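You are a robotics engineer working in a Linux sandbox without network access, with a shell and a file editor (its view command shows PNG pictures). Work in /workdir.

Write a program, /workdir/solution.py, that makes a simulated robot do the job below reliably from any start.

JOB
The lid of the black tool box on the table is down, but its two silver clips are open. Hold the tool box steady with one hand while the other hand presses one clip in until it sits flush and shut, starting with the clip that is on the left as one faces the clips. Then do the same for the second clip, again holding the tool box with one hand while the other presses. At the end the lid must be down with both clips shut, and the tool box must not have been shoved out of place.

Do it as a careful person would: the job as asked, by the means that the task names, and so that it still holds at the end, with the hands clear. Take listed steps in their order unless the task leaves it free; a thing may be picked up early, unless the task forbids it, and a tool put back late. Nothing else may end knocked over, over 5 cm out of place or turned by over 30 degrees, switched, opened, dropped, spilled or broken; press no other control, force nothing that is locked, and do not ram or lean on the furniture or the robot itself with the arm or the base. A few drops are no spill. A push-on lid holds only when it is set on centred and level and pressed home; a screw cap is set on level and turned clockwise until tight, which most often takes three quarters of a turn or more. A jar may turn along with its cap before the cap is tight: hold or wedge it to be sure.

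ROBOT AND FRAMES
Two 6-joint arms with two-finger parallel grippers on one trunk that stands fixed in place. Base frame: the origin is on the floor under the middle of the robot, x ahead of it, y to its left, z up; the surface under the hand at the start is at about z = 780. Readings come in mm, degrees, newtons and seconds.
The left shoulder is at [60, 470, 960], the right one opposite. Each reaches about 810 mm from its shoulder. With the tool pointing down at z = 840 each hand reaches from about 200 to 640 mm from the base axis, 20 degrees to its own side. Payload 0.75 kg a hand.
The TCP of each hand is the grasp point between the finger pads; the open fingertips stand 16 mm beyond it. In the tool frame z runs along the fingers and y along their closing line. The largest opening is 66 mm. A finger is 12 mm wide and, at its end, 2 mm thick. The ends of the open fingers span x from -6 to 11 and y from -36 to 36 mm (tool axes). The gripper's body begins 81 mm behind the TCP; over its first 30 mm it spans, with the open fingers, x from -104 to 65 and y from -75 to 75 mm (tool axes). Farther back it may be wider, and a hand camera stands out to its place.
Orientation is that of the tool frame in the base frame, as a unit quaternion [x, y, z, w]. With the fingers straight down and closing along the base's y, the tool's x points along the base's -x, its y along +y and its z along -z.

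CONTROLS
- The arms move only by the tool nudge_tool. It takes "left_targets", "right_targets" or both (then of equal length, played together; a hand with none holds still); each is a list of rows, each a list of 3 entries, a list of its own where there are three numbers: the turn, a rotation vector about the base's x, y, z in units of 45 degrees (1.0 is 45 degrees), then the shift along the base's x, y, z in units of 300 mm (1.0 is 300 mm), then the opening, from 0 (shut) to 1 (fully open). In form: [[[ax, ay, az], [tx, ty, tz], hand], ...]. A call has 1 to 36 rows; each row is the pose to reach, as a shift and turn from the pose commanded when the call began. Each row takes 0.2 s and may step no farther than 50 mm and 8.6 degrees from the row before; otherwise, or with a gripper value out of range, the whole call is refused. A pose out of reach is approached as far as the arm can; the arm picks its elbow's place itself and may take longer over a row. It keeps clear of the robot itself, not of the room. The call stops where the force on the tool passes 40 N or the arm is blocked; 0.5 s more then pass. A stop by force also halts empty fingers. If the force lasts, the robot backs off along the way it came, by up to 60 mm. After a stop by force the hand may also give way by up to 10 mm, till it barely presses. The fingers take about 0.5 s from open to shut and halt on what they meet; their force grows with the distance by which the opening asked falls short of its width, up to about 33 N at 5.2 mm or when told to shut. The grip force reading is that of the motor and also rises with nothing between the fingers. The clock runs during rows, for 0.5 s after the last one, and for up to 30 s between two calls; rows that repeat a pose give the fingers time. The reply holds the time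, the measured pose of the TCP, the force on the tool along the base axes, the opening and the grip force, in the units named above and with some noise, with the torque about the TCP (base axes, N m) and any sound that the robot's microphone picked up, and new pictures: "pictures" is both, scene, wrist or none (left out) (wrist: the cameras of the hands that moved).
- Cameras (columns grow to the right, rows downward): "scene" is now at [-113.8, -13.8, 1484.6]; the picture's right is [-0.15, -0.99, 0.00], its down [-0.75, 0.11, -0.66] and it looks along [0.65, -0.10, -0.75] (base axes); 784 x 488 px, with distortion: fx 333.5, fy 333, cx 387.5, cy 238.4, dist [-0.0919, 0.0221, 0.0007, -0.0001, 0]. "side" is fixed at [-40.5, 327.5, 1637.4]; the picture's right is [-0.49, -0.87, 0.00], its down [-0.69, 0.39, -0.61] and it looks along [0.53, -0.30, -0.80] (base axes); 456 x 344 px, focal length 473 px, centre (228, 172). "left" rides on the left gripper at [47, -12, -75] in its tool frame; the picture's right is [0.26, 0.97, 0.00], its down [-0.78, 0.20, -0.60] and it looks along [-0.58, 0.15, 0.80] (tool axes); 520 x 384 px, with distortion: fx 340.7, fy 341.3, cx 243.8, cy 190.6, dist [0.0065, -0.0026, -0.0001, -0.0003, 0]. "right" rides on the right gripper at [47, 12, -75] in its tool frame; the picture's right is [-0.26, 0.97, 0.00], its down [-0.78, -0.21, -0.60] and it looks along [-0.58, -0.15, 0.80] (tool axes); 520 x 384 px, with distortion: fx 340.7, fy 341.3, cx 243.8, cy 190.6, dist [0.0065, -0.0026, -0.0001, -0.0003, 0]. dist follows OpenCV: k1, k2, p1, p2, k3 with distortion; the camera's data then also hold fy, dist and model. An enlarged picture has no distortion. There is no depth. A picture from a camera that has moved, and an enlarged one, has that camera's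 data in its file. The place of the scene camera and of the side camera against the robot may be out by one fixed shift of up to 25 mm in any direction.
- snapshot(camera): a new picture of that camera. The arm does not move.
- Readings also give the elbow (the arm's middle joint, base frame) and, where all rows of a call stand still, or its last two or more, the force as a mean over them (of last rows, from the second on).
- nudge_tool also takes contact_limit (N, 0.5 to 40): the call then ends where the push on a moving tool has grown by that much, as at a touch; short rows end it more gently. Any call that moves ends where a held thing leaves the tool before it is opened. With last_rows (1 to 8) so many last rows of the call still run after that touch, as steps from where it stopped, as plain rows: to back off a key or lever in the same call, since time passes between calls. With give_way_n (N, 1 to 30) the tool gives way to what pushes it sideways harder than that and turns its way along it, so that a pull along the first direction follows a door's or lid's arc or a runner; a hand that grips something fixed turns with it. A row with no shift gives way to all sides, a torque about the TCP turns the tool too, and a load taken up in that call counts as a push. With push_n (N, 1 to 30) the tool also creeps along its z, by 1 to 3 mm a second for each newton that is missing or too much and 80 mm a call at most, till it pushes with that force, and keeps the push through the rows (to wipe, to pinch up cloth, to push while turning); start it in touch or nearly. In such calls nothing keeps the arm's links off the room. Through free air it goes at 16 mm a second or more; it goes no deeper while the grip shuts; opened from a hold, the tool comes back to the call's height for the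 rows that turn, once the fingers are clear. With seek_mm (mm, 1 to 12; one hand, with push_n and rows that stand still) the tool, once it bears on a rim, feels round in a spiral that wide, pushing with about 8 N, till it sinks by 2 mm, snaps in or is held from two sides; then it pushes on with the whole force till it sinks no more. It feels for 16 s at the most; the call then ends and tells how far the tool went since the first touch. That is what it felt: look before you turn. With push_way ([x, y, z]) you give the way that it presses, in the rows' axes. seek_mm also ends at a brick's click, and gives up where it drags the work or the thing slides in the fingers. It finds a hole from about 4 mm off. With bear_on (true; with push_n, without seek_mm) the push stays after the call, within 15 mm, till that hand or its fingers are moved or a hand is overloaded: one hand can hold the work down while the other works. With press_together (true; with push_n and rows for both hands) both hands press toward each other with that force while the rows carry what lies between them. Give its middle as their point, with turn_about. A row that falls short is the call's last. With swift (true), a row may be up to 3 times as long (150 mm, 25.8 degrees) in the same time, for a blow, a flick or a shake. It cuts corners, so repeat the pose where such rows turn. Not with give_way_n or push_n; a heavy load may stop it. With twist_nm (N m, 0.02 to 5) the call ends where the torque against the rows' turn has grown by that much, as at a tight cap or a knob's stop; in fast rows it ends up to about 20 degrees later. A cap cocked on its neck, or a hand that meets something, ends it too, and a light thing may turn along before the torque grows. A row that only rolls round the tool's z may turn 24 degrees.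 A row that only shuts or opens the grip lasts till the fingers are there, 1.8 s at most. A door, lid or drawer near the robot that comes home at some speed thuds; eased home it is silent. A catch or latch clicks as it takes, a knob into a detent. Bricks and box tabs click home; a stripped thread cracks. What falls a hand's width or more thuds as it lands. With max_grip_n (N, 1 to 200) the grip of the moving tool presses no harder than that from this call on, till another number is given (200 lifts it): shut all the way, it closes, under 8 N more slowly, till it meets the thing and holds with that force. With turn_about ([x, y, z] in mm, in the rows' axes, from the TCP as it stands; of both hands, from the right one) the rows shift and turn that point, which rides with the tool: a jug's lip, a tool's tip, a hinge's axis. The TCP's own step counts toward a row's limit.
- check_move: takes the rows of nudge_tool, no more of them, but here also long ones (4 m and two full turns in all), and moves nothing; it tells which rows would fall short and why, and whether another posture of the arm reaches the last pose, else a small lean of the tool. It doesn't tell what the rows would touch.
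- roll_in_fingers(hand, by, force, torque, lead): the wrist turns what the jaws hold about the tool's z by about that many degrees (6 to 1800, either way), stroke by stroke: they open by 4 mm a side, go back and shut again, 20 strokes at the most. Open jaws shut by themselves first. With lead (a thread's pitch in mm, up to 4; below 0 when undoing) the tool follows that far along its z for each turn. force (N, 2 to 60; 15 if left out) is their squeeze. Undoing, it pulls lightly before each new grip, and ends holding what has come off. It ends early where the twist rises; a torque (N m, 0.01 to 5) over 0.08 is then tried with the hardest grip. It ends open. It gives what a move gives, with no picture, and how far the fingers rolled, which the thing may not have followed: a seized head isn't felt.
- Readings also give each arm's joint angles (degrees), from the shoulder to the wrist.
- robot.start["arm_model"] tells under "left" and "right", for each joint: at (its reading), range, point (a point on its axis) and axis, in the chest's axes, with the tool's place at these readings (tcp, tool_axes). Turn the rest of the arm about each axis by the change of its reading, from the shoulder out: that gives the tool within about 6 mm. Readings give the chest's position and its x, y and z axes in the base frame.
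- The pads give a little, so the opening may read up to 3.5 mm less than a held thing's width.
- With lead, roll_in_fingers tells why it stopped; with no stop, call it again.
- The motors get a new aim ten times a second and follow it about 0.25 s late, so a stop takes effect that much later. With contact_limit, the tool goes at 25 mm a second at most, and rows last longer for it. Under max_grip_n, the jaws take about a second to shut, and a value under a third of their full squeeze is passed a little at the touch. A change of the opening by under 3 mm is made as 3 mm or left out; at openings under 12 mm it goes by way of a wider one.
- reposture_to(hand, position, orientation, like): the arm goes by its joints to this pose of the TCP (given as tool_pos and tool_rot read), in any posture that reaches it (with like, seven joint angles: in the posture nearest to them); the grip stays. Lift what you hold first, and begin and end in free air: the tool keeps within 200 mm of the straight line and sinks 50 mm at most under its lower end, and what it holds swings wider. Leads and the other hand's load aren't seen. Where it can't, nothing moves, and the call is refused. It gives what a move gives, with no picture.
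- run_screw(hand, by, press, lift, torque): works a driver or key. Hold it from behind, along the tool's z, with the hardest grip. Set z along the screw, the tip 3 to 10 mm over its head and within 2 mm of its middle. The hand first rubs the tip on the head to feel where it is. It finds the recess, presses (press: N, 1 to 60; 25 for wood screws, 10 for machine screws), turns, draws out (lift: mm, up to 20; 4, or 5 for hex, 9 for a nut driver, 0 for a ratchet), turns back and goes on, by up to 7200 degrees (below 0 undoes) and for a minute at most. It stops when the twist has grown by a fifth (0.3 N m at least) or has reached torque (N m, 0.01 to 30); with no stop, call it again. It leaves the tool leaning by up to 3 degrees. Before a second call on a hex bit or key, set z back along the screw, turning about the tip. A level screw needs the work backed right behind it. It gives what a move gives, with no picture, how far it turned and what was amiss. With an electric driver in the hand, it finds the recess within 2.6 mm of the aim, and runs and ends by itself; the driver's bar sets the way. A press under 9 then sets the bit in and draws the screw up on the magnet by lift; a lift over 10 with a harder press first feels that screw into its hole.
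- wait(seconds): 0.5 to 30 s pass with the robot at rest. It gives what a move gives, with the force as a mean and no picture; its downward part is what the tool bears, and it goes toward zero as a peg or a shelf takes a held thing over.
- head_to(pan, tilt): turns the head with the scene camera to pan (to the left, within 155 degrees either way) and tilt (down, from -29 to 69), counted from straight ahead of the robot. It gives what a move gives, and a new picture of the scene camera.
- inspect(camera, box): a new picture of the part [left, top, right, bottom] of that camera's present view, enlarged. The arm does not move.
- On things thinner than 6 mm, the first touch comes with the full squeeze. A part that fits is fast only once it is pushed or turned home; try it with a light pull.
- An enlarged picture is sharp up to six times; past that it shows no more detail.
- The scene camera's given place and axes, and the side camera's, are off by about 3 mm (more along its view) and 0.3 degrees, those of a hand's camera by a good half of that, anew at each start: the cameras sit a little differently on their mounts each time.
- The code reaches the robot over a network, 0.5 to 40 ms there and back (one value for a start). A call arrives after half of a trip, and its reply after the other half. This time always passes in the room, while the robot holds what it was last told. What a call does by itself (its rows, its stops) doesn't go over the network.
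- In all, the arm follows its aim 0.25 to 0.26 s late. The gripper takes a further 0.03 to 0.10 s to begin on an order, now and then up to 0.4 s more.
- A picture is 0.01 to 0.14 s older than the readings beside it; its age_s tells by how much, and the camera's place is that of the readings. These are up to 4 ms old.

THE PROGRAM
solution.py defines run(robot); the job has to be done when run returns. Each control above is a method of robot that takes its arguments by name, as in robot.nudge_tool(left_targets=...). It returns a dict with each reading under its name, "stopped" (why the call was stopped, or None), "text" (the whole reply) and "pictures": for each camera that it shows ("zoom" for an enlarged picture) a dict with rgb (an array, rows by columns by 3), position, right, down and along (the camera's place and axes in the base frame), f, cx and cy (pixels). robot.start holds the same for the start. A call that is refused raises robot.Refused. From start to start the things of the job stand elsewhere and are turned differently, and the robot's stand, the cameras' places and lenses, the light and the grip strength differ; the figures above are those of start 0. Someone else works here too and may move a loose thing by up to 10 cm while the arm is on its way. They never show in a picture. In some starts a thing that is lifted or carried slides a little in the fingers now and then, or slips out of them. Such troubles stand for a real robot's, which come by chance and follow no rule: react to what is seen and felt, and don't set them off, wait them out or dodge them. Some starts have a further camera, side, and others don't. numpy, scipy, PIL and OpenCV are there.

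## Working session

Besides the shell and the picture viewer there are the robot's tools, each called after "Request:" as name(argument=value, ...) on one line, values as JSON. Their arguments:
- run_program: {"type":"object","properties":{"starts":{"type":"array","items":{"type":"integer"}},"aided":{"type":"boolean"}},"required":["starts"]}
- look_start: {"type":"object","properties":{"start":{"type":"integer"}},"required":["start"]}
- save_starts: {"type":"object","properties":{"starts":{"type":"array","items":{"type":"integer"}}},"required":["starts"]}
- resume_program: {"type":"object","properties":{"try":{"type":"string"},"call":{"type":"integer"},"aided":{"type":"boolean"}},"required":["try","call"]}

Start 0 reads:
time_s: 0.0
left_tool_pos: [320.1, 307.2, 1118.1]
left_tool_rot: [0.0, 1.0, 0.002, -0.004]
left_wrist_force: [-0.2, -0.1, 0.1]
left_moment: [0.01, 0.02, 0.01]
left_grip_width: 66.0
left_grip_force: 0.1
left_joint angles: [31.9, -8.8, 0.0, 88.7, 0.1, 100.6, 31.9]
left_elbow: [71.2, 463.1, 1266.1]
right_tool_pos: [349.7, -54.5, 1018.3]
right_tool_rot: [-0.001, 1.0, -0.005, -0.003]
right_wrist_force: [0.1, 1.1, 0.1]
right_moment: [-0.05, 0.05, 0.01]
right_grip_width: 66.0
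right_grip_force: 0.1
right_joint angles: [55.1, 32.5, 0.0, 50.5, 0.0, 97.8, 55.0]
right_elbow: [180.9, -296.9, 1181.2]
chest position: [-0.2, -0.0, 959.9]
chest axes: [[1.0, -0.0002, 0.0], [0.0002, 1.0, 0.0], [0.0, 0.0, 1.0]]
head pan, tilt: [-8.4, 49.0]
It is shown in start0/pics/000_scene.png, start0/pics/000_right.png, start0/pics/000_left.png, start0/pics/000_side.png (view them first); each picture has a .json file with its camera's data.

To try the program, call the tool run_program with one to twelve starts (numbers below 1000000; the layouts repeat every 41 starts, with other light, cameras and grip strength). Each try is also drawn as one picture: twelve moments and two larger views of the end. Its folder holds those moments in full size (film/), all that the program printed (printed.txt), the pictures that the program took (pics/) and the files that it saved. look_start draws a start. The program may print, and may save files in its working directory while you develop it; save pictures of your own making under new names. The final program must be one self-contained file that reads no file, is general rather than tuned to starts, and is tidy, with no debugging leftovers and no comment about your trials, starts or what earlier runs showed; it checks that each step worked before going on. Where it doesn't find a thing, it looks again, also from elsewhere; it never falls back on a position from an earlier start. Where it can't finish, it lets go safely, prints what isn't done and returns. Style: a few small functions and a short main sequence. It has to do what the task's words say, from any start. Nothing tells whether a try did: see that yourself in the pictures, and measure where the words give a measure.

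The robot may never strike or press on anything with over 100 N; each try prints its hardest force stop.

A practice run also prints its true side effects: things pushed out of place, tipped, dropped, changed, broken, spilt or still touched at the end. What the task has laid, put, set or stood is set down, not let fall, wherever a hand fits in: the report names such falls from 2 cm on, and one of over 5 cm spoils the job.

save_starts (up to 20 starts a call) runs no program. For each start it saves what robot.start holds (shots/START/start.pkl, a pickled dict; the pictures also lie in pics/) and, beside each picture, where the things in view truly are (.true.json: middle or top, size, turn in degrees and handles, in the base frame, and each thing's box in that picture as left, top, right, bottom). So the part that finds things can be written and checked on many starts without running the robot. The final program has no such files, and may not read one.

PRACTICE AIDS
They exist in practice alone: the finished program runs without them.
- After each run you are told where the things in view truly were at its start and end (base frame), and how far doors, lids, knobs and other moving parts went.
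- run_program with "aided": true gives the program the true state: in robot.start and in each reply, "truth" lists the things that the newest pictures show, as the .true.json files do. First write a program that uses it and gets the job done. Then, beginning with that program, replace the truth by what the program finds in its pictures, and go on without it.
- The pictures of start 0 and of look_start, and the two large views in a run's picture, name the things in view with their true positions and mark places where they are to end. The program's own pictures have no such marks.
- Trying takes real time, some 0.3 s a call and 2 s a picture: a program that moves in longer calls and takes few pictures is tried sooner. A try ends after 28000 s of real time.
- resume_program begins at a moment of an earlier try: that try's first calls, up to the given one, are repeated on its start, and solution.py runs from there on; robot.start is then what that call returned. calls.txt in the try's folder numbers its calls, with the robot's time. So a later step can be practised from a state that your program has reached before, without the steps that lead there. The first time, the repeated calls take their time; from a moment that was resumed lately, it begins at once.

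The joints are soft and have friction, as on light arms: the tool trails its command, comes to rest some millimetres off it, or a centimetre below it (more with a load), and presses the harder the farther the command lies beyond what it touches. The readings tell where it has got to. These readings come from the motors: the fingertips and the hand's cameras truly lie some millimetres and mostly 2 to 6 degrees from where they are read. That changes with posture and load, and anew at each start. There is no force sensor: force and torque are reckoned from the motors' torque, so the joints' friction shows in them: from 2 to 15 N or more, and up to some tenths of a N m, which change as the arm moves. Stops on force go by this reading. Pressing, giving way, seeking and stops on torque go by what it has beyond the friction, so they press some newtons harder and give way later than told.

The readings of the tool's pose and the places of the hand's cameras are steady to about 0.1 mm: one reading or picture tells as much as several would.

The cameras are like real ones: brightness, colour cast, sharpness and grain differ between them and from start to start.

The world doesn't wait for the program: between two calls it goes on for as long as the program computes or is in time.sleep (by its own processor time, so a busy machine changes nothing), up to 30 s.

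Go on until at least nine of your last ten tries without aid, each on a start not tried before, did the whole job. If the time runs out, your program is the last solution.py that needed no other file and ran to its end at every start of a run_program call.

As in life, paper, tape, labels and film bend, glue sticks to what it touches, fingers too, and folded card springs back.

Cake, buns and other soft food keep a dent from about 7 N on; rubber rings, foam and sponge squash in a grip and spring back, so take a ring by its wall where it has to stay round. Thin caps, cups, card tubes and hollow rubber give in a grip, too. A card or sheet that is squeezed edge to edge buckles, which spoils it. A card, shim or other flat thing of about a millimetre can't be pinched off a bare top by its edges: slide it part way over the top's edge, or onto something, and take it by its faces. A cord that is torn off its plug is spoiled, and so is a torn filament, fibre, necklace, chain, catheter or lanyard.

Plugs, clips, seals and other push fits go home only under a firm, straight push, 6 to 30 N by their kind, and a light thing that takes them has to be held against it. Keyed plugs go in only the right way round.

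```bash
cd /workdir; ls -laR . | head -50; cat start0/pics/*.json
```

```text
.:
total 16
drwxr-xr-x  4 agent agent 4096 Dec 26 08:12 .
drwxr-xr-x 22 root  root  4096 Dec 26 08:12 ..
drwxr-xr-x  2 agent agent 4096 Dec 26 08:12 pics
drwxr-xr-x  3 agent agent 4096 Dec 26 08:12 start0

./pics:
total 8
drwxr-xr-x 2 agent agent 4096 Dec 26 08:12 .
drwxr-xr-x 4 agent agent 4096 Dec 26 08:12 ..

./start0:
total 12
drwxr-xr-x 3 agent agent 4096 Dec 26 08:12 .
drwxr-xr-x 4 agent agent 4096 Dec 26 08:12 ..
drwxr-xr-x 2 agent agent 4096 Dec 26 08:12 pics

./start0/pics:
total 1136
drwxr-xr-x 2 agent agent   4096 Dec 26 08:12 .
drwxr-xr-x 3 agent agent   4096 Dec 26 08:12 ..
-rw-r--r-- 1 agent agent    273 Jan  1  1970 000_left.json
-rw-r--r-- 1 agent agent 194371 Jan  1  1970 000_left.png
-rw-r--r-- 1 agent agent    277 Jan  1  1970 000_right.json
-rw-r--r-- 1 agent agent 243413 Jan  1  1970 000_right.png
-rw-r--r-- 1 agent agent    277 Jan  1  1970 000_scene.json
-rw-r--r-- 1 agent agent 441837 Jan  1  1970 000_scene.png
-rw-r--r-- 1 agent agent    197 Jan  1  1970 000_side.json
-rw-r--r-- 1 agent agent 252542 Jan  1  1970 000_side.png
{"position": [271.4, 294.6, 1194.2], "right": [-0.2542, 0.9672, 0.0052], "down": [0.781, 0.202, 0.591], "along": [0.5706, 0.1543, -0.8066], "f": 340.7, "cx": 243.8, "cy": 190.6, "fy": 341.3, "dist": [0.0065, -0.0026, -0.0001, -0.0003, 0], "model": "radial", "age_s": 0.025}{"position": [302.9, -40.9, 1094.5], "right": [0.2562, 0.9666, -0.0114], "down": [0.7792, -0.1995, 0.5942], "along": [0.5721, -0.1611, -0.8042], "f": 340.7, "cx": 243.8, "cy": 190.6, "fy": 341.3, "dist": [0.0065, -0.0026, -0.0001, -0.0003, 0], "model": "radial", "age_s": 0.04}{"position": [-113.8, -13.8, 1484.6], "right": [-0.1469, -0.9892, 0.0], "down": [-0.7467, 0.1109, -0.6558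], "along": [0.6487, -0.0963, -0.7549], "f": 333.5, "cx": 387.5, "cy": 238.4, "fy": 333.0, "dist": [-0.0919, 0.0221, 0.0007, -0.0001, 0], "model": "radial", "age_s": 0.018}{"position": [-40.5, 327.5, 1637.4], "right": [-0.4903, -0.8716, 0.0], "down": [-0.6936, 0.3902, -0.6055], "along": [0.5277, -0.2969, -0.7959], "f": 472.6, "cx": 228.0, "cy": 172.0, "age_s": 0.064}
```

View /workdir/start0/pics/000_scene.png

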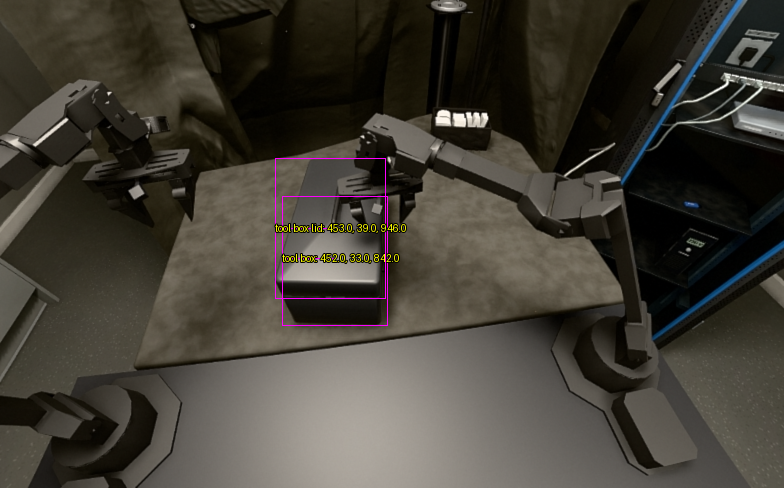

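View /workdir/start0/pics/000_right.png

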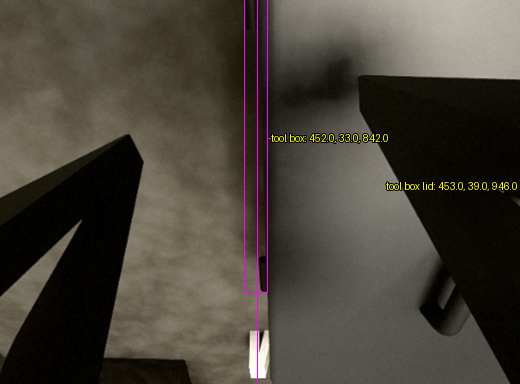

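View /workdir/start0/pics/000_left.png

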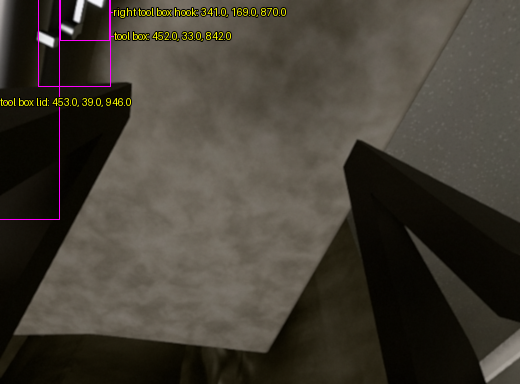

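View /workdir/start0/pics/000_side.png

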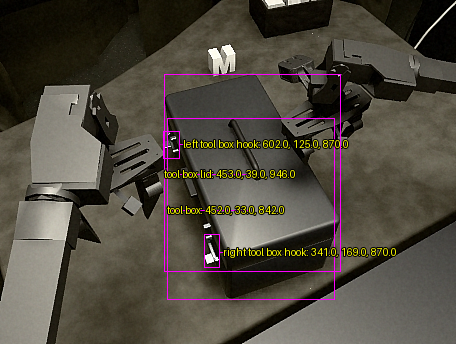

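Request:
save_starts(starts=[0,1,2,3,4,5,6,7,8,9,10,11,12,13,14,15,16,17,18,19])

```text
shots/0: start.pkl, pics/000_scene.true.json, pics/000_right.true.json, pics/000_left.true.json, pics/000_side.true.json
shots/1: start.pkl, pics/000_scene.true.json, pics/000_right.true.json, pics/000_left.true.json, pics/000_side.true.json
shots/2: start.pkl, pics/000_scene.true.json, pics/000_right.true.json, pics/000_left.true.json, pics/000_side.true.json
shots/3: start.pkl, pics/000_scene.true.json, pics/000_right.true.json, pics/000_left.true.json, pics/000_side.true.json
shots/4: start.pkl, pics/000_scene.true.json, pics/000_right.true.json, pics/000_left.true.json, pics/000_side.true.json
shots/5: start.pkl, pics/000_scene.true.json, pics/000_right.true.json, pics/000_left.true.json, pics/000_side.true.json
shots/6: start.pkl, pics/000_scene.true.json, pics/000_right.true.json, pics/000_left.true.json, pics/000_side.true.json
shots/7: start.pkl, pics/000_scene.true.json, pics/000_right.true.json, pics/000_left.true.json, pics/000_side.true.json
shots/8: start.pkl, pics/000_scene.true.json, pics/000_right.true.json, pics/000_left.true.json, pics/000_side.true.json
shots/9: start.pkl, pics/000_scene.true.json, pics/000_right.true.json, pics/000_left.true.json, pics/000_side.true.json
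shots/10: start.pkl, pics/000_scene.true.json, pics/000_right.true.json, pics/000_left.true.json, pics/000_side.true.json
shots/11: start.pkl, pics/000_scene.true.json, pics/000_right.true.json, pics/000_left.true.json, pics/000_side.true.json
shots/12: start.pkl, pics/000_scene.true.json, pics/000_right.true.json, pics/000_left.true.json, pics/000_side.true.json
shots/13: start.pkl, pics/000_scene.true.json, pics/000_right.true.json, pics/000_left.true.json, pics/000_side.true.json
shots/14: start.pkl, pics/000_scene.true.json, pics/000_right.true.json, pics/000_left.true.json, pics/000_side.true.json
shots/15: start.pkl, pics/000_scene.true.json, pics/000_right.true.json, pics/000_left.true.json, pics/000_side.true.json
shots/16: start.pkl, pics/000_scene.true.json, pics/000_right.true.json, pics/000_left.true.json, pics/000_side.true.json
shots/17: start.pkl, pics/000_scene.true.json, pics/000_right.true.json, pics/000_left.true.json, pics/000_side.true.json
shots/18: start.pkl, pics/000_scene.true.json, pics/000_right.true.json, pics/000_left.true.json, pics/000_side.true.json
shots/19: start.pkl, pics/000_scene.true.json, pics/000_right.true.json, pics/000_left.true.json, pics/000_side.true.json
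```

```bash
cd /workdir; ls -R shots | head -40; nproc; free -g; python3 -c "import cv2, scipy, numpy; print(cv2.__version__, scipy.__version__, numpy.__version__)"; python3 --version; pip list 2>/dev/null
```

```text
shots:
0
1
10
11
12
13
14
15
16
17
18
19
2
3
4
5
6
7
8
9

shots/0:
pics
start.pkl

shots/0/pics:
000_left.json
000_left.png
000_left.true.json
000_right.json
000_right.png
000_right.true.json
000_scene.json
000_scene.png
000_scene.true.json
000_side.json
000_side.png
000_side.true.json

2
               total        used        free      shared  buff/cache   available
Mem:               3           0           3           0           0           3
Swap:              0           0           0
4.12.0 1.16.1 2.3.5
Python 3.13.15
```

```bash
cd /workdir; cat shots/0/pics/000_side.true.json; echo; cat shots/0/pics/000_scene.true.json; echo; python3 -c "
import pickle,pprint
s=pickle.load(open('shots/0/start.pkl','rb'))
for k,v in s.items():
    if k=='pictures':
        for c,p in v.items(): print(c,{a:(b if a!='rgb' else b.shape) for a,b in p.items()})
    else: print(k,':',v)
"
```

```text
{"time_s": 0.0, "things": [{"name": "tool box", "centre": [452.0, 33.0, 842.0], "size": [400.0, 215.0, 124.0], "yaw": 170.0, "tilt": 0, "foot_top_z": [780.0, 904.0], "box": [167, 118, 334, 299]}, {"name": "left tool box hook", "centre": [602.0, 125.0, 870.0], "handles": [[616.0, 132.0, 864.0]], "moves": "turns", "axis": [0.17, 0.99, 0.0], "pivot": [580.0, 127.0, 878.0], "now": 90.0, "shut_open": [0.0, 90.0], "box": [163, 131, 179, 158]}, {"name": "right tool box hook", "centre": [341.0, 169.0, 870.0], "handles": [[330.0, 180.0, 864.0]], "moves": "turns", "axis": [-0.17, -0.99, 0.0], "pivot": [363.0, 164.0, 878.0], "now": 90.0, "shut_open": [0.0, 90.0], "box": [204, 234,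 219, 267]}, {"name": "tool box lid", "centre": [453.0, 39.0, 946.0], "handles": [[472.0, 148.0, 910.0]], "moves": "turns", "axis": [0.99, -0.17, 0.0], "pivot": [435.0, -69.0, 904.0], "now": -0.0, "shut_open": [0.0, 105.0], "box": [164, 74, 340, 271]}]}
{"time_s": 0.0, "things": [{"name": "tool box", "centre": [452.0, 33.0, 842.0], "size": [400.0, 215.0, 124.0], "yaw": 170.0, "tilt": 0, "foot_top_z": [780.0, 904.0], "box": [282, 196, 387, 325]}, {"name": "left tool box hook", "centre": [602.0, 125.0, 870.0], "handles": [[616.0, 132.0, 864.0]], "moves": "turns", "axis": [0.17, 0.99, 0.0], "pivot": [580.0, 127.0, 878.0], "now": 90.0, "shut_open": [0.0, 90.0]}, {"name": "right tool box hook", "centre": [341.0, 169.0, 870.0], "handles": [[330.0, 180.0, 864.0]], "moves": "turns", "axis": [-0.17, -0.99, 0.0], "pivot": [363.0, 164.0, 878.0], "now": 90.0, "shut_open": [0.0, 90.0]}, {"name": "tool box lid", "centre": [453.0, 39.0, 946.0], "handles": [[472.0, 148.0, 910.0]], "moves": "turns", "axis": [0.99, -0.17, 0.0], "pivot": [435.0, -69.0, 904.0], "now": -0.0, "shut_open": [0.0, 105.0], "box": [275, 158, 385, 298]}]}
stopped : None
text : time_s: 0.0
left_tool_pos: [320.1, 307.2, 1118.1]
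left_tool_rot: [0.0, 1.0, 0.002, -0.004]
left_wrist_force: [-0.2, -0.1, 0.1]
left_moment: [0.01, 0.02, 0.01]
left_grip_width: 66.0
left_grip_force: 0.1
left_joint angles: [31.9, -8.8, 0.0, 88.7, 0.1, 100.6, 31.9]
left_elbow: [71.2, 463.1, 1266.1]
right_tool_pos: [349.7, -54.5, 1018.3]
right_tool_rot: [-0.001, 1.0, -0.005, -0.003]
right_wrist_force: [0.1, 1.1, 0.1]
right_moment: [-0.05, 0.05, 0.01]
right_grip_width: 66.0
right_grip_force: 0.1
right_joint angles: [55.1, 32.5, 0.0, 50.5, 0.0, 97.8, 55.0]
right_elbow: [180.9, -296.9, 1181.2]
chest position: [-0.2, -0.0, 959.9]
chest axes: [[1.0, -0.0002, 0.0], [0.0002, 1.0, 0.0], [0.0, 0.0, 1.0]]
head pan, tilt: [-8.4, 49.0]
time_s : 0.0
left_tool_pos : [320.1, 307.2, 1118.1]
left_tool_rot : [0.0, 1.0, 0.002, -0.004]
left_wrist_force : [-0.2, -0.1, 0.1]
left_moment : [0.01, 0.02, 0.01]
left_grip_width : 66.0
left_grip_force : 0.1
left_joint angles : [31.9, -8.8, 0.0, 88.7, 0.1, 100.6, 31.9]
left_elbow : [71.2, 463.1, 1266.1]
right_tool_pos : [349.7, -54.5, 1018.3]
right_tool_rot : [-0.001, 1.0, -0.005, -0.003]
right_wrist_force : [0.1, 1.1, 0.1]
right_moment : [-0.05, 0.05, 0.01]
right_grip_width : 66.0
right_grip_force : 0.1
right_joint angles : [55.1, 32.5, 0.0, 50.5, 0.0, 97.8, 55.0]
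right_elbow : [180.9, -296.9, 1181.2]
chest position : [-0.2, -0.0, 959.9]
chest axes : [[1.0, -0.0002, 0.0], [0.0002, 1.0, 0.0], [0.0, 0.0, 1.0]]
head pan, tilt : [-8.4, 49.0]
scene {'position': array([-113.8,  -13.8, 1484.6]), 'right': array([-0.1469, -0.9892,  0.    ]), 'down': array([-0.7467,  0.1109, -0.6558]), 'along': array([ 0.6487, -0.0963, -0.7549]), 'f': 333.5, 'cx': 387.5, 'cy': 238.4, 'fy': 333.0, 'dist': array([-0.0919,  0.0221,  0.0007, -0.0001,  0.    ]), 'model': 'radial', 'age_s': 0.018, 'rgb': (488, 784, 3)}
right {'position': array([ 302.9,  -40.9, 1094.5]), 'right': array([ 0.2562,  0.9666, -0.0114]), 'down': array([ 0.7792, -0.1995,  0.5942]), 'along': array([ 0.5721, -0.1611, -0.8042]), 'f': 340.7, 'cx': 243.8, 'cy': 190.6, 'fy': 341.3, 'dist': array([ 0.0065, -0.0026, -0.0001, -0.0003,  0.    ]), 'model': 'radial', 'age_s': 0.04, 'rgb': (384, 520, 3)}
left {'position': array([ 271.4,  294.6, 1194.2]), 'right': array([-0.2542,  0.9672,  0.0052]), 'down': array([0.781, 0.202, 0.591]), 'along': array([ 0.5706,  0.1543, -0.8066]), 'f': 340.7, 'cx': 243.8, 'cy': 190.6, 'fy': 341.3, 'dist': array([ 0.0065, -0.0026, -0.0001, -0.0003,  0.    ]), 'model': 'radial', 'age_s': 0.025, 'rgb': (384, 520, 3)}
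side {'position': array([ -40.5,  327.5, 1637.4]), 'right': array([-0.4903, -0.8716,  0.    ]), 'down': array([-0.6936,  0.3902, -0.6055]), 'along': array([ 0.5277, -0.2969, -0.7959]), 'f': 472.6, 'cx': 228.0, 'cy': 172.0, 'age_s': 0.064, 'rgb': (344, 456, 3)}
arm_model : {'left': {'at': [31.94, -8.78, 0.0, 88.73, 0.11, 100.59, 31.88], 'range': [[-175.0, 175.0], [-104.0, 70.0], [0.0, 0.0], [2.0, 178.0], [-175.0, 175.0], [-105.0, 126.0], [-175.0, 175.0]], 'point': [[60.0, 470.0, -48.1], [60.0, 470.0, 0.0], [60.0, 470.0, 0.0], [71.1, 463.1, 305.6], [238.2, 358.9, 340.5], [321.7, 306.8, 357.9], [320.8, 307.2, 253.2]], 'axis': [[0.0, 0.0, -1.0], [0.529, 0.8486, 0.0], [0.0, 0.0, 0.0], [0.529, 0.8486, 0.0], [-0.8356, 0.5209, -0.1745], [0.5293, 0.8484, -0.0019], [0.009, -0.0034, 1.0]], 'slides': [False, False, False, False, False, False, False], 'tcp': [320.0, 307.5, 158.2], 'tool_axes': [[-1.0, 0.0006, 0.0082], [0.0006, 1.0, 0.0034], [-0.0082, 0.0034, -1.0]]}, 'right': {'at': [55.12, 32.46, 0.0, 50.46, 0.0, 97.77, 55.0], 'range': [[-175.0, 175.0], [-104.0, 70.0], [0.0, 0.0], [2.0, 178.0], [-175.0, 175.0], [-105.0, 126.0], [-175.0, 175.0]], 'point': [[60.0, -470.0, -48.0], [60.0, -470.0, 0.0], [60.0, -470.0, 0.0], [180.8, -296.7, 221.2], [294.3, -133.9, 245.8], [351.1, -52.5, 258.1], [350.4, -53.5, 153.4]], 'axis': [[0.0, 0.0, 1.0], [-0.8203, 0.5719, 0.0], [0.0, 0.0, 0.0], [-0.8203, 0.5719, 0.0], [0.5675, 0.8141, 0.1232], [-0.8203, 0.5719, 0.0], [-0.0069, -0.0099, -0.9999]], 'slides': [False, False, False, False, False, False, False], 'tcp': [349.8, -54.4, 58.4], 'tool_axes': [[-1.0, -0.0013, 0.0061], [-0.0013, 1.0, -0.0099], [-0.0061, -0.0099, -0.9999]]}}
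```

Request:
save_starts(starts=[20,21,22,23,24,25,26,27,28,29,30])

```text
shots/20: start.pkl, pics/000_scene.true.json, pics/000_right.true.json, pics/000_left.true.json, pics/000_side.true.json
shots/21: start.pkl, pics/000_scene.true.json, pics/000_right.true.json, pics/000_left.true.json, pics/000_side.true.json
shots/22: start.pkl, pics/000_scene.true.json, pics/000_right.true.json, pics/000_left.true.json, pics/000_side.true.json
shots/23: start.pkl, pics/000_scene.true.json, pics/000_right.true.json, pics/000_left.true.json, pics/000_side.true.json
shots/24: start.pkl, pics/000_scene.true.json, pics/000_right.true.json, pics/000_left.true.json, pics/000_side.true.json
shots/25: start.pkl, pics/000_scene.true.json, pics/000_right.true.json, pics/000_left.true.json, pics/000_side.true.json
shots/26: start.pkl, pics/000_scene.true.json, pics/000_right.true.json, pics/000_left.true.json, pics/000_side.true.json
shots/27: start.pkl, pics/000_scene.true.json, pics/000_right.true.json, pics/000_left.true.json, pics/000_side.true.json
shots/28: start.pkl, pics/000_scene.true.json, pics/000_right.true.json, pics/000_left.true.json, pics/000_side.true.json
shots/29: start.pkl, pics/000_scene.true.json, pics/000_right.true.json, pics/000_left.true.json, pics/000_side.true.json
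shots/30: start.pkl, pics/000_scene.true.json, pics/000_right.true.json, pics/000_left.true.json, pics/000_side.true.json
```

```bash
cd /workdir; cat > summ.py <<'E'
import pickle,json,glob,numpy as np
for i in range(31):
    s=pickle.load(open(f'shots/{i}/start.pkl','rb'))
    th={}
    for f in glob.glob(f'shots/{i}/pics/*.true.json'):
        for t in json.load(open(f))['things']: th[t['name']]=t
    b=th['tool box']
    print(i,b['centre'],b['size'],b['yaw'],b['foot_top_z'],'L',th['left tool box hook']['pivot'],th['left tool box hook']['now'],th['left tool box hook']['axis'],'R',th['right tool box hook']['pivot'],th['right tool box hook']['now'],[k for k in th if 'tool box' not in k], list(s['pictures']))
    print('     ',s['left_tool_pos'],s['right_tool_pos'],s['head pan, tilt'],s['pictures']['scene']['position'],s['pictures']['scene']['f'],s['chest position'], th['tool box lid']['centre'])
E
python3 summ.py
python3 -c "
from PIL import Image
for k in range(2):
    W=Image.new('RGB',(4*490,4*305))
    for j in range(16):
        i=k*16+j
        if i>30: break
        W.paste(Image.open(f'shots/{i}/pics/000_scene.png').resize((490,305)),((j%4)*490,(j//4)*305))
    W.save(f'pics/all{k}.png')
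"
```

```text
0 [452.0, 33.0, 842.0] [400.0, 215.0, 124.0] 170.0 [780.0, 904.0] L [580.0, 127.0, 878.0] 90.0 [0.17, 0.99, 0.0] R [363.0, 164.0, 878.0] 90.0 [] ['scene', 'right', 'left', 'side']
      [320.1, 307.2, 1118.1] [349.7, -54.5, 1018.3] [-8.4, 49.0] [-113.8  -13.8 1484.6] 333.5 [-0.2, -0.0, 959.9] [453.0, 39.0, 946.0]
1 [525.0, 36.0, 842.0] [400.0, 215.0, 124.0] -55.0 [780.0, 904.0] L [369.0, 61.0, 878.0] 90.0 [-0.82, -0.57, 0.0] R [495.0, -119.0, 878.0] 90.0 [] ['scene', 'right', 'left', 'side']
      [332.7, 122.3, 1018.0] [326.6, -137.3, 1018.9] [5.3, 46.4] [-110.     9.1 1489. ] 382.1 [-0.0, -0.1, 960.0] [521.0, 33.0, 946.0]
2 [437.0, -31.0, 842.0] [400.0, 215.0, 124.0] 177.0 [780.0, 904.0] L [552.0, 77.0, 878.0] 90.0 [0.05, 1.0, 0.0] R [332.0, 87.0, 878.0] 90.0 [] ['scene', 'right', 'left', 'side']
      [305.1, 180.9, 1075.8] [285.6, -50.0, 1075.8] [10.3, 52.8] [-119.    16.  1478.5] 377.0 [0.0, 0.0, 960.0] [437.0, -26.0, 946.0]
3 [453.0, -44.0, 842.0] [400.0, 215.0, 124.0] 106.0 [780.0, 904.0] L [592.0, -118.0, 878.0] 90.0 [0.96, 0.28, 0.0] R [531.0, 93.0, 878.0] 90.0 [] ['scene', 'right', 'left', 'side']
      [275.4, 91.9, 1078.4] [320.5, -150.3, 1019.0] [-5.8, 43.8] [-107.1  -10.2 1493.5] 342.0 [0.2, -0.0, 960.0] [458.0, -43.0, 946.0]
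4 [536.0, 84.0, 842.0] [400.0, 215.0, 124.0] -115.0 [780.0, 904.0] L [480.0, 231.0, 878.0] 90.0 [-0.91, 0.42, 0.0] R [387.0, 32.0, 878.0] 90.0 [] ['scene', 'right', 'left', 'side']
      [374.4, 299.0, 1080.9] [286.0, -46.4, 1052.2] [6.6, 61.6] [-130.7    8.7 1465.8] 372.0 [0.1, 0.0, 960.0] [531.0, 86.0, 946.0]
5 [461.0, -73.0, 842.0] [400.0, 215.0, 124.0] -176.0 [780.0, 904.0] L [564.0, 48.0, 878.0] 90.0 [-0.06, 1.0, 0.0] R [344.0, 34.0, 878.0] 90.0 [] ['scene', 'right', 'left', 'side']
      [327.4, 134.3, 1018.7] [279.9, -76.9, 1078.5] [-6.4, 52.2] [-117.3   -9.9 1479.4] 444.2 [-0.1, 0.1, 959.9] [461.0, -67.0, 946.0]
6 [440.0, 1.0, 842.0] [400.0, 215.0, 124.0] 18.0 [780.0, 904.0] L [370.0, -141.0, 878.0] 90.0 [0.31, -0.95, 0.0] R [580.0, -73.0, 878.0] 90.0 [] ['scene', 'right', 'left', 'side']
      [343.9, 84.0, 1017.4] [376.6, -290.9, 1080.0] [2.4, 43.8] [-106.8    4.1 1493.5] 406.3 [0.1, -0.0, 960.0] [442.0, -4.0, 946.0]
7 [490.0, -76.0, 842.0] [400.0, 215.0, 124.0] -14.0 [780.0, 904.0] L [355.0, -159.0, 878.0] 90.0 [-0.25, -0.97, 0.0] R [569.0, -213.0, 878.0] 90.0 [] ['scene', 'right', 'left', 'side']
      [353.9, 20.2, 1017.6] [292.9, -298.8, 1117.1] [-12.6, 48.5] [-114.4  -20.6 1485.4] 351.4 [0.0, 0.0, 960.1] [489.0, -81.0, 946.0]
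8 [408.0, 153.0, 842.0] [400.0, 215.0, 124.0] 72.0 [780.0, 904.0] L [482.0, 14.0, 878.0] 90.0 [0.95, -0.31, 0.0] R [549.0, 223.0, 878.0] 90.0 [] ['scene', 'right', 'left', 'side']
      [298.6, 191.3, 1114.4] [346.7, -71.7, 1017.7] [17.3, 57.0] [-127.1   24.9 1472.2] 363.0 [-0.1, -0.0, 959.9] [413.0, 151.0, 946.0]
9 [493.0, -121.0, 842.0] [400.0, 215.0, 124.0] 114.0 [780.0, 904.0] L [641.0, -176.0, 878.0] 90.0 [0.92, 0.4, 0.0] R [553.0, 26.0, 878.0] 90.0 [] ['scene', 'right', 'left', 'side']
      [346.7, 72.5, 1017.4] [370.7, -193.5, 1019.1] [-3.8, 45.5] [-108.7   -6.5 1490.6] 332.9 [0.1, 0.0, 960.0] [498.0, -118.0, 946.0]
10 [447.0, 287.0, 842.0] [400.0, 215.0, 124.0] 25.0 [780.0, 904.0] L [396.0, 137.0, 878.0] 90.0 [0.43, -0.9, 0.0] R [595.0, 232.0, 878.0] 90.0 [] ['scene', 'right', 'left', 'side']
      [330.8, 358.2, 1075.6] [353.4, -22.6, 1017.3] [29.2, 43.6] [-119.2   49.1 1493.8] 370.3 [0.1, -0.0, 960.0] [449.0, 282.0, 946.0]
11 [389.0, 10.0, 842.0] [400.0, 215.0, 124.0] 69.0 [780.0, 904.0] L [456.0, -133.0, 878.0] 90.0 [0.94, -0.35, 0.0] R [534.0, 73.0, 878.0] 90.0 [] ['scene', 'right', 'left', 'side']
      [322.9, 146.5, 1018.6] [319.0, -153.0, 1019.5] [-12.9, 48.7] [-114.7  -21.1 1485.1] 408.6 [0.0, -0.1, 960.0] [394.0, 8.0, 946.0]
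12 [463.0, -33.0, 842.0] [400.0, 215.0, 124.0] -137.0 [780.0, 904.0] L [467.0, 125.0, 878.0] 90.0 [-0.68, 0.73, 0.0] R [306.0, -24.0, 878.0] 90.0 [] ['scene', 'right', 'left', 'side']
      [341.2, 242.9, 1103.8] [339.4, -101.0, 1018.1] [-11.5, 49.1] [-114.7  -18.8 1484.4] 365.2 [-0.0, -0.1, 959.9] [460.0, -29.0, 946.0]
13 [498.0, -89.0, 842.0] [400.0, 215.0, 124.0] -158.0 [780.0, 904.0] L [558.0, 57.0, 878.0] 90.0 [-0.37, 0.93, 0.0] R [354.0, -25.0, 878.0] 90.0 [] ['scene', 'right', 'left', 'side']
      [370.9, 192.3, 1018.3] [338.5, -102.0, 1017.9] [-0.4, 41.1] [-1.0380e+02 -7.0000e-01  1.4983e+03] 356.7 [-0.2, 0.0, 960.0] [496.0, -84.0, 946.0]
14 [461.0, 31.0, 842.0] [400.0, 215.0, 124.0] 71.0 [780.0, 904.0] L [532.0, -110.0, 878.0] 90.0 [0.94, -0.33, 0.0] R [604.0, 98.0, 878.0] 90.0 [] ['scene', 'right', 'left', 'side']
      [275.4, 91.4, 1063.3] [328.4, -132.5, 1042.3] [-2.4, 43.2] [-106.2   -4.2 1494.5] 423.5 [0.1, 0.0, 960.0] [466.0, 29.0, 946.0]
15 [640.0, -70.0, 842.0] [400.0, 215.0, 124.0] -90.0 [780.0, 904.0] L [527.0, 40.0, 878.0] 90.0 [-1.0, 0.0, 0.0] R [527.0, -180.0, 878.0] 90.0 [] ['scene', 'right', 'left', 'side']
      [340.1, 99.5, 1040.7] [303.4, -183.9, 1127.7] [-18.6, 38.3] [-106.8  -33.7 1503.4] 357.2 [0.1, -0.1, 959.9] [635.0, -70.0, 946.0]
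16 [446.0, 37.0, 842.0] [400.0, 215.0, 124.0] -31.0 [780.0, 904.0] L [293.0, -5.0, 878.0] 90.0 [-0.51, -0.86, 0.0] R [483.0, -117.0, 878.0] 90.0 [] ['scene', 'right', 'left', 'side']
      [348.7, 60.8, 1017.6] [312.8, -166.5, 1114.2] [-12.3, 52.7] [-119.6  -19.  1478.6] 417.5 [-0.0, -0.0, 960.1] [443.0, 32.0, 946.0]
17 [501.0, -93.0, 842.0] [400.0, 215.0, 124.0] -129.0 [780.0, 904.0] L [483.0, 64.0, 878.0] 90.0 [-0.77, 0.63, 0.0] R [343.0, -106.0, 878.0] 90.0 [] ['scene', 'right', 'left', 'side']
      [275.0, 94.3, 1093.8] [308.4, -173.7, 1068.9] [-9.8, 59.8] [-128.7  -13.5 1468.2] 340.7 [-0.0, 0.3, 960.1] [497.0, -90.0, 946.0]
18 [613.0, 30.0, 842.0] [400.0, 215.0, 124.0] -90.0 [780.0, 904.0] L [499.0, 140.0, 878.0] 90.0 [-1.0, 0.0, 0.0] R [499.0, -80.0, 878.0] 90.0 [] ['scene', 'right', 'left', 'side']
      [312.0, 168.3, 1060.7] [277.2, -83.1, 1080.9] [12.6, 58.9] [-128.2   17.6 1469.4] 382.6 [0.0, 0.2, 960.1] [607.0, 30.0, 946.0]
19 [508.0, -82.0, 842.0] [400.0, 215.0, 124.0] -90.0 [780.0, 904.0] L [395.0, 28.0, 878.0] 90.0 [-1.0, 0.0, 0.0] R [395.0, -192.0, 878.0] 90.0 [] ['scene', 'right', 'left', 'side']
      [350.2, 52.5, 1017.0] [306.2, -178.8, 1091.4] [-9.9, 55.6] [-122.6  -14.7 1474.3] 351.3 [-0.1, -0.0, 960.0] [503.0, -82.0, 946.0]
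20 [651.0, 80.0, 842.0] [400.0, 215.0, 124.0] -90.0 [780.0, 904.0] L [538.0, 190.0, 878.0] 90.0 [-1.0, 0.0, 0.0] R [538.0, -30.0, 878.0] 90.0 [] ['scene', 'right', 'left', 'side']
      [296.8, 193.7, 1128.9] [344.3, -82.8, 1017.7] [20.2, 54.8] [-125.7   29.9 1475.5] 436.8 [-0.1, 0.2, 960.0] [646.0, 80.0, 946.0]
21 [435.0, -105.0, 842.0] [400.0, 215.0, 124.0] -160.0 [780.0, 904.0] L [500.0, 39.0, 878.0] 90.0 [-0.34, 0.94, 0.0] R [293.0, -36.0, 878.0] 90.0 [] ['scene', 'right', 'left', 'side']
      [333.3, 117.8, 1018.5] [329.3, -128.7, 1019.2] [-9.9, 56.5] [-124.   -14.5 1472.9] 375.1 [0.0, -0.2, 960.0] [433.0, -100.0, 946.0]
22 [455.0, -63.0, 842.0] [400.0, 215.0, 124.0] -101.0 [780.0, 904.0] L [365.0, 67.0, 878.0] 90.0 [-0.98, 0.19, 0.0] R [323.0, -149.0, 878.0] 90.0 [] ['scene', 'right', 'left', 'side']
      [271.5, 102.0, 1092.2] [319.6, -153.3, 1057.8] [-9.6, 42.4] [-106.6  -17.  1495.9] 440.1 [-0.2, 0.0, 959.8] [450.0, -62.0, 946.0]
23 [428.0, -54.0, 842.0] [400.0, 215.0, 124.0] 144.0 [780.0, 904.0] L [584.0, -26.0, 878.0] 90.0 [0.59, 0.81, 0.0] R [405.0, 103.0, 878.0] 90.0 [] ['scene', 'right', 'left', 'side']
      [363.1, 208.5, 1055.4] [328.3, -133.3, 1018.8] [-4.1, 58.4] [-125.7   -5.9 1470.1] 407.9 [-0.0, -0.0, 959.9] [431.0, -50.0, 946.0]
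24 [484.0, 4.0, 842.0] [400.0, 215.0, 124.0] 1.0 [780.0, 904.0] L [376.0, -111.0, 878.0] 90.0 [0.02, -1.0, 0.0] R [596.0, -107.0, 878.0] 90.0 [] ['scene', 'right', 'left', 'side']
      [340.4, 98.4, 1018.2] [351.5, -227.4, 1077.1] [-21.3, 57.2] [-129.3  -30.2 1471.9] 332.4 [-0.1, 0.0, 960.3] [484.0, -1.0, 946.0]
25 [479.0, 118.0, 842.0] [400.0, 215.0, 124.0] -13.0 [780.0, 904.0] L [346.0, 33.0, 878.0] 90.0 [-0.23, -0.97, 0.0] R [560.0, -17.0, 878.0] 90.0 [] ['scene', 'right', 'left', 'side']
      [323.0, 145.0, 1019.6] [333.6, -118.2, 1049.2] [23.1, 54.3] [-126.6   34.3 1476.2] 442.8 [0.0, -0.0, 960.1] [478.0, 113.0, 946.0]
26 [491.0, 233.0, 842.0] [400.0, 215.0, 124.0] 26.0 [780.0, 904.0] L [443.0, 83.0, 878.0] 90.0 [0.44, -0.9, 0.0] R [640.0, 180.0, 878.0] 90.0 [] ['scene', 'right', 'left', 'side']
      [428.9, 367.1, 1048.7] [281.7, -68.9, 1080.6] [22.8, 41.0] [-111.9   40.1 1498.5] 353.7 [0.1, -0.1, 959.9] [494.0, 228.0, 946.0]
27 [414.0, -5.0, 842.0] [400.0, 215.0, 124.0] 71.0 [780.0, 904.0] L [486.0, -145.0, 878.0] 90.0 [0.95, -0.32, 0.0] R [556.0, 63.0, 878.0] 90.0 [] ['scene', 'right', 'left', 'side']
      [271.8, 99.7, 1077.0] [268.8, -108.8, 1064.6] [-9.5, 50.4] [-115.7  -15.3 1482.3] 375.5 [-0.1, -0.0, 960.1] [419.0, -7.0, 946.0]
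28 [556.0, 0.0, 842.0] [400.0, 215.0, 124.0] -141.0 [780.0, 904.0] L [570.0, 158.0, 878.0] 90.0 [-0.63, 0.78, 0.0] R [399.0, 19.0, 878.0] 90.0 ['swing handle'] ['scene', 'right', 'left', 'side']
      [362.0, 210.0, 1019.7] [366.0, -669.4, 1073.2] [-6.3, 42.1] [-105.5  -11.2 1496.5] 424.7 [-0.0, -0.0, 959.9] [553.0, 4.0, 946.0]
29 [457.0, 16.0, 842.0] [400.0, 215.0, 124.0] -76.0 [780.0, 904.0] L [320.0, 94.0, 878.0] 90.0 [-0.97, -0.25, 0.0] R [375.0, -119.0, 878.0] 90.0 [] ['scene', 'right', 'left', 'side']
      [317.2, 158.7, 1092.7] [328.0, -133.8, 1053.7] [5.6, 48.8] [-112.9    9.2 1485. ] 372.3 [0.2, -0.0, 960.0] [452.0, 15.0, 946.0]
30 [455.0, 50.0, 842.0] [400.0, 215.0, 124.0] 144.0 [780.0, 904.0] L [611.0, 77.0, 878.0] 90.0 [0.59, 0.81, 0.0] R [433.0, 207.0, 878.0] 90.0 [] ['scene', 'right', 'left', 'side']
      [287.7, 207.1, 1127.2] [351.5, -38.8, 1016.7] [21.7, 54.8] [-126.4   32.1 1475.5] 441.6 [0.0, -0.0, 960.0] [458.0, 54.0, 946.0]
```

View /workdir/pics/all0.png

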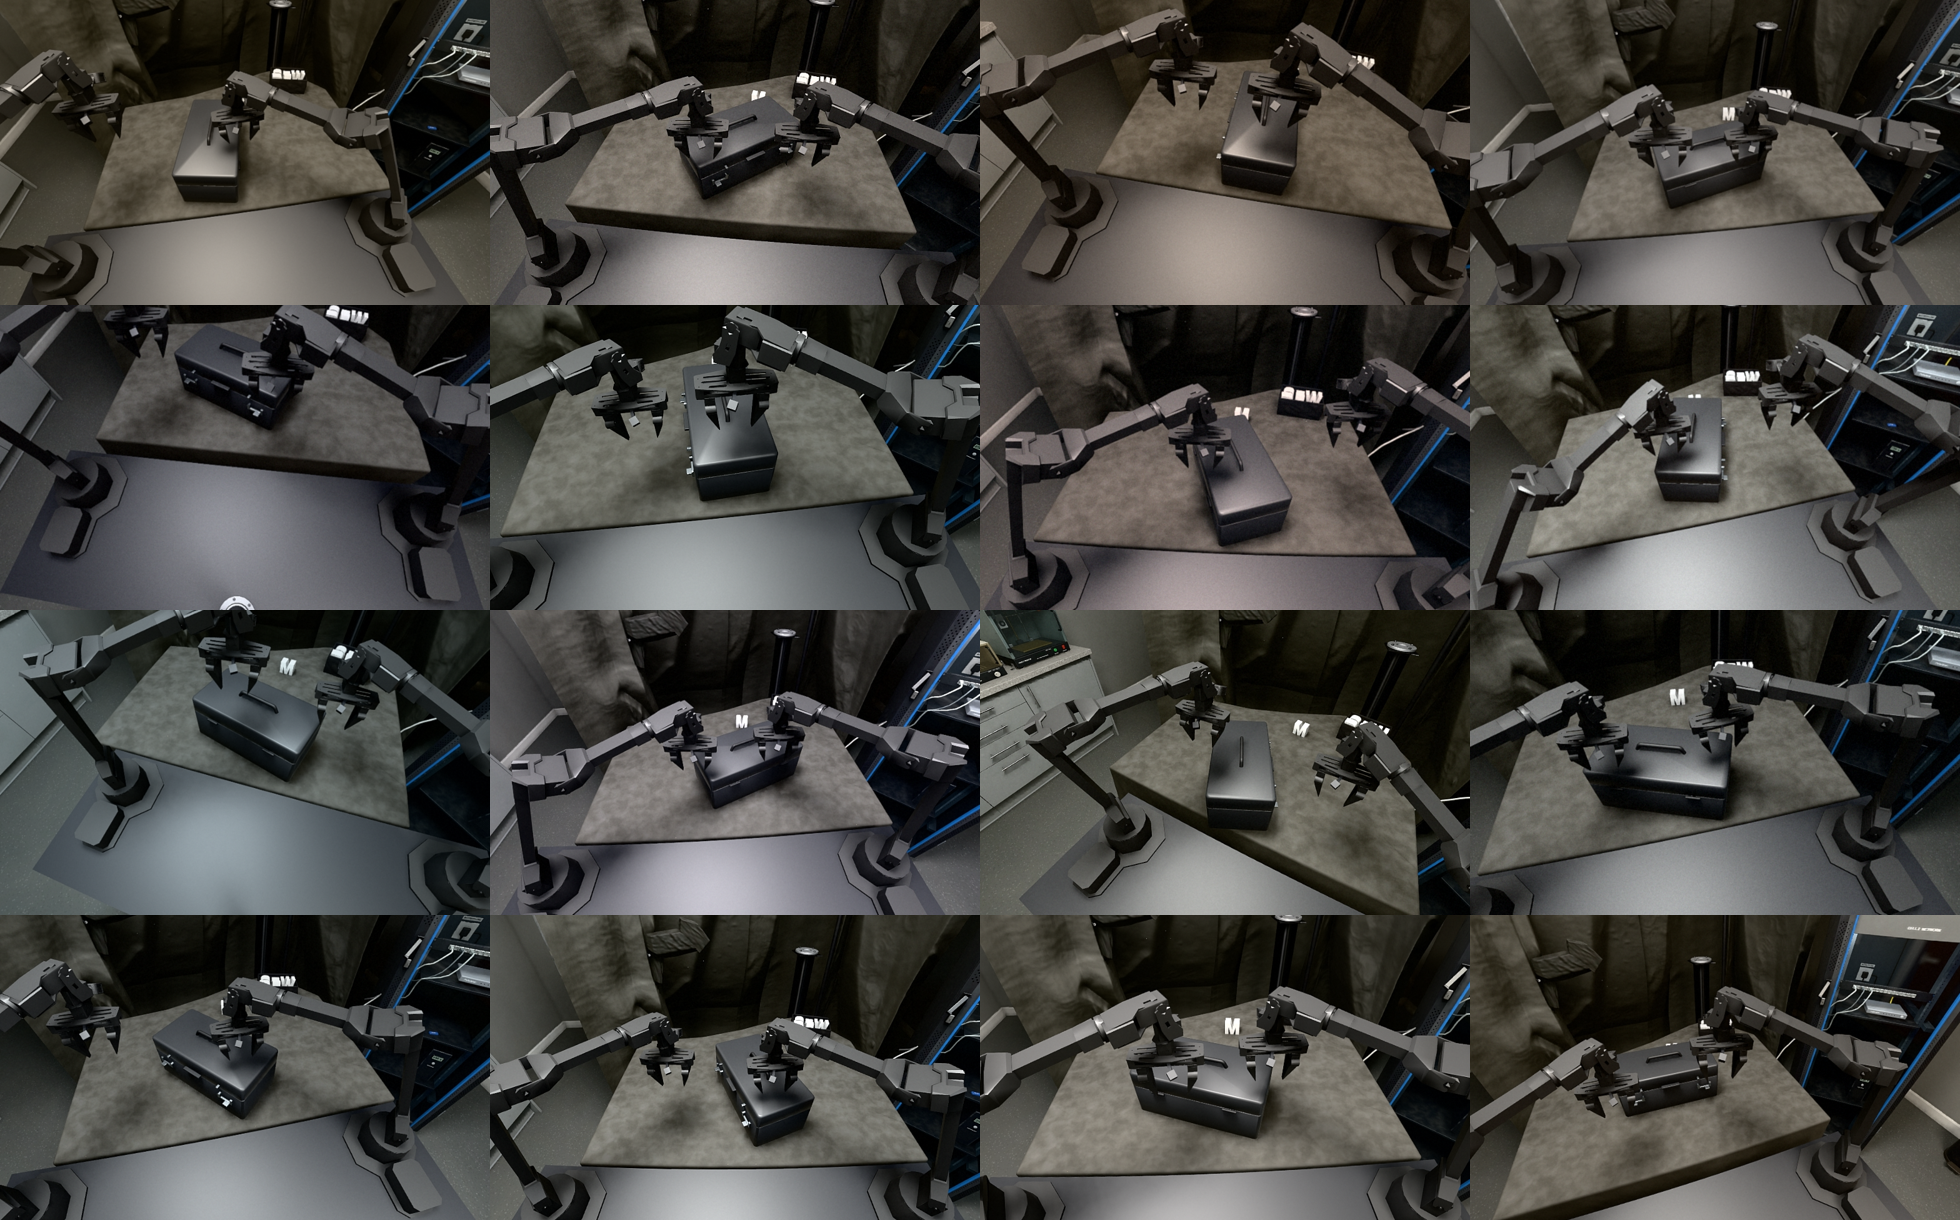

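```bash
cd /workdir; cat > solution.py <<'E'
import numpy as np
def proj(p,P):
    d=np.array(P,float)-p['position']
    x,y,z=d@p['right'],d@p['down'],d@p['along']
    return p['cx']+p['f']*x/z,p['cy']+p['f']*y/z
def run(robot):
    T={t['name']:t for t in robot.start['truth']} if isinstance(robot.start['truth'],list) else robot.start['truth']
    print(robot.start['truth'])
    n=6
    r=robot.nudge_tool(left_targets=[[[0,0,0],[-0.3*k/n,0.8*k/n,0.5*k/n],1] for k in range(1,n+1)],right_targets=[[[0,0,0],[-0.3*k/n,-0.6*k/n,0.3*k/n],1] for k in range(1,n+1)],pictures='both')
    print(r['text'])
    p=r['pictures']['scene']
    for nme in ['left tool box hook','right tool box hook']:
        u,v=proj(p,T[nme]['pivot'])
        robot.inspect(camera='scene',box=[int(u-40),int(v-35),int(u+40),int(v+25)])
    u,v=proj(p,T['tool box']['centre'])
    r=robot.inspect(camera='scene',box=[int(u-130),int(v-100),int(u+130),int(v+70)])
    print(r['text'], {k:(v if k!='rgb' else v.shape) for k,v in r['pictures']['zoom'].items()})
E
```

```text
(no output)
```

Request:
run_program(starts=[19], aided=true)

```text
start 19: the program ran to its end; ended at 2 s after 4 calls; force stops 0; side effects: none; picture: runs/003_start19/film.png
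truly, at the start (base frame, mm): tool box middle [508.0, -82.0, 842.0], turned -90.0 degrees; left tool box hook middle [393.0, 50.0, 870.0], turned to 90.0 degrees (shut 0.0, open 90.0); right tool box hook middle [393.0, -214.0, 870.0], turned to 90.0 degrees (shut 0.0, open 90.0); tool box lid middle [503.0, -82.0, 946.0], turned to -0.0 degrees (shut 0.0, open 105.0)
truly, at the end (base frame, mm): tool box middle [508.0, -82.0, 842.0], turned -90.0 degrees; left tool box hook middle [393.0, 50.0, 870.0], turned to 90.0 degrees (shut 0.0, open 90.0); right tool box hook middle [393.0, -214.0, 870.0], turned to 90.0 degrees (shut 0.0, open 90.0)
truly, parts that move: left tool box hook turns from 0 (shut) to 90 (open) degrees: 90 at the start, 90 to 90 on the way, 90 at the end; right tool box hook turns from 0 (shut) to 90 (open) degrees: 90 at the start, 90 to 90 on the way, 90 at the end; tool box lid turns from 0 (shut) to 105 (open) degrees: -0 at the start, -0 to -0 on the way, -0 at the end
[{'name': 'tool box', 'centre': [508.0, -82.0, 842.0], 'size': [400.0, 215.0, 124.0], 'yaw': -90.0, 'tilt': 0, 'foot_top_z': [780.0, 904.0]}, {'name': 'left tool box hook', 'centre': [393.0, 50.0, 870.0], 'handles': [[384.0, 63.0, 864.0]], 'moves': 'turns', 'axis': [-1.0, 0.0, 0.0], 'pivot': [395.0, 28.0, 878.0], 'now': 90.0, 'shut_open': [0.0, 90.0]}, {'name': 'right tool box hook', 'centre': [393.0, -214.0, 870.0], 'handles': [[384.0, -227.0, 864.0]], 'moves': 'turns', 'axis': [1.0, 0.0, 0.0], 'pivot': [395.0, -192.0, 878.0], 'now': 90.0, 'shut_open': [0.0, 90.0]}, {'name': 'tool box lid', 'centre': [503.0, -82.0, 946.0], 'handles': [[392.0, -82.0, 910.0]], 'moves': 'turns', 'axis': [0.0, 1.0, 0.0], 'pivot': [612.0, -82.0, 904.0], 'now': -0.0, 'shut_open': [0.0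, 105.0]}]
time_s: 1.8
left_tool_pos: [264.1, 287.5, 1173.2]
left_tool_rot: [0.0, 1.0, 0.003, -0.003]
left_wrist_force: [6.2, -7.0, 7.3]
left_moment: [-0.23, -0.32, 0.06]
left_grip_width: 66.0
left_grip_force: 0.0
left_joint angles: [41.8, -12.1, 0.0, 81.2, 0.0, 111.4, 41.7]
left_elbow: [57.2, 473.0, 1266.0]
right_tool_pos: [218.5, -354.5, 1183.4]
right_tool_rot: [-0.001, 1.0, 0.001, -0.001]
right_wrist_force: [6.4, 5.1, 6.0]
right_moment: [0.2, -0.39, -0.07]
right_grip_width: 66.0
right_grip_force: 0.0
right_joint angles: [36.0, -25.6, 0.0, 90.6, 0.1, 115.0, 35.9]
right_elbow: [-1.0, -514.0, 1255.9]
left joints allow a turn about the tool's z of: [210.0, -130.0]
right joints allow a turn about the tool's z of: [140.0, -210.0]
chest position: [-0.1, -0.0, 960.0]
chest axes: [[1.0, 0.0, 0.0], [0.0, 1.0, 0.0], [0.0, 0.0, 1.0]]
head pan, tilt: [-9.9, 55.6]
2.76 times; it has an f, cx and cy of its own {'position': array([-122.6,  -14.7, 1474.3]), 'right': array([-0.1716, -0.9852,  0.    ]), 'down': array([-0.8126,  0.1415, -0.5653]), 'along': array([ 0.5569, -0.097 , -0.8249]), 'f': 970.9, 'cx': 443.0, 'cy': 478.2, 'age_s': 0.077, 'rgb': (488, 784, 3)}
```

```bash
cd /workdir; ls -R runs/003_start19; cat runs/003_start19/calls.txt
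```

```text
runs/003_start19:
calls.txt
film
film.png
pics
printed.txt
solution.py

runs/003_start19/film:
00_0s.png
01_0s.png
02_0s.png
03_2s.png
04_2s.png
05_2s.png
06_2s.png
07_2s.png
08_2s.png
09_2s.png
10_2s.png
11_2s.png

runs/003_start19/pics:
000_left.json
000_left.png
000_right.json
000_right.png
000_scene.json
000_scene.png
000_side.json
000_side.png
001_left.json
001_left.png
001_right.json
001_right.png
001_scene.json
001_scene.png
002_zoom.json
002_zoom.png
003_zoom.json
003_zoom.png
004_zoom.json
004_zoom.png
1 1.8 s nudge_tool
2 1.8 s inspect
3 1.8 s inspect
4 1.9 s inspect
```

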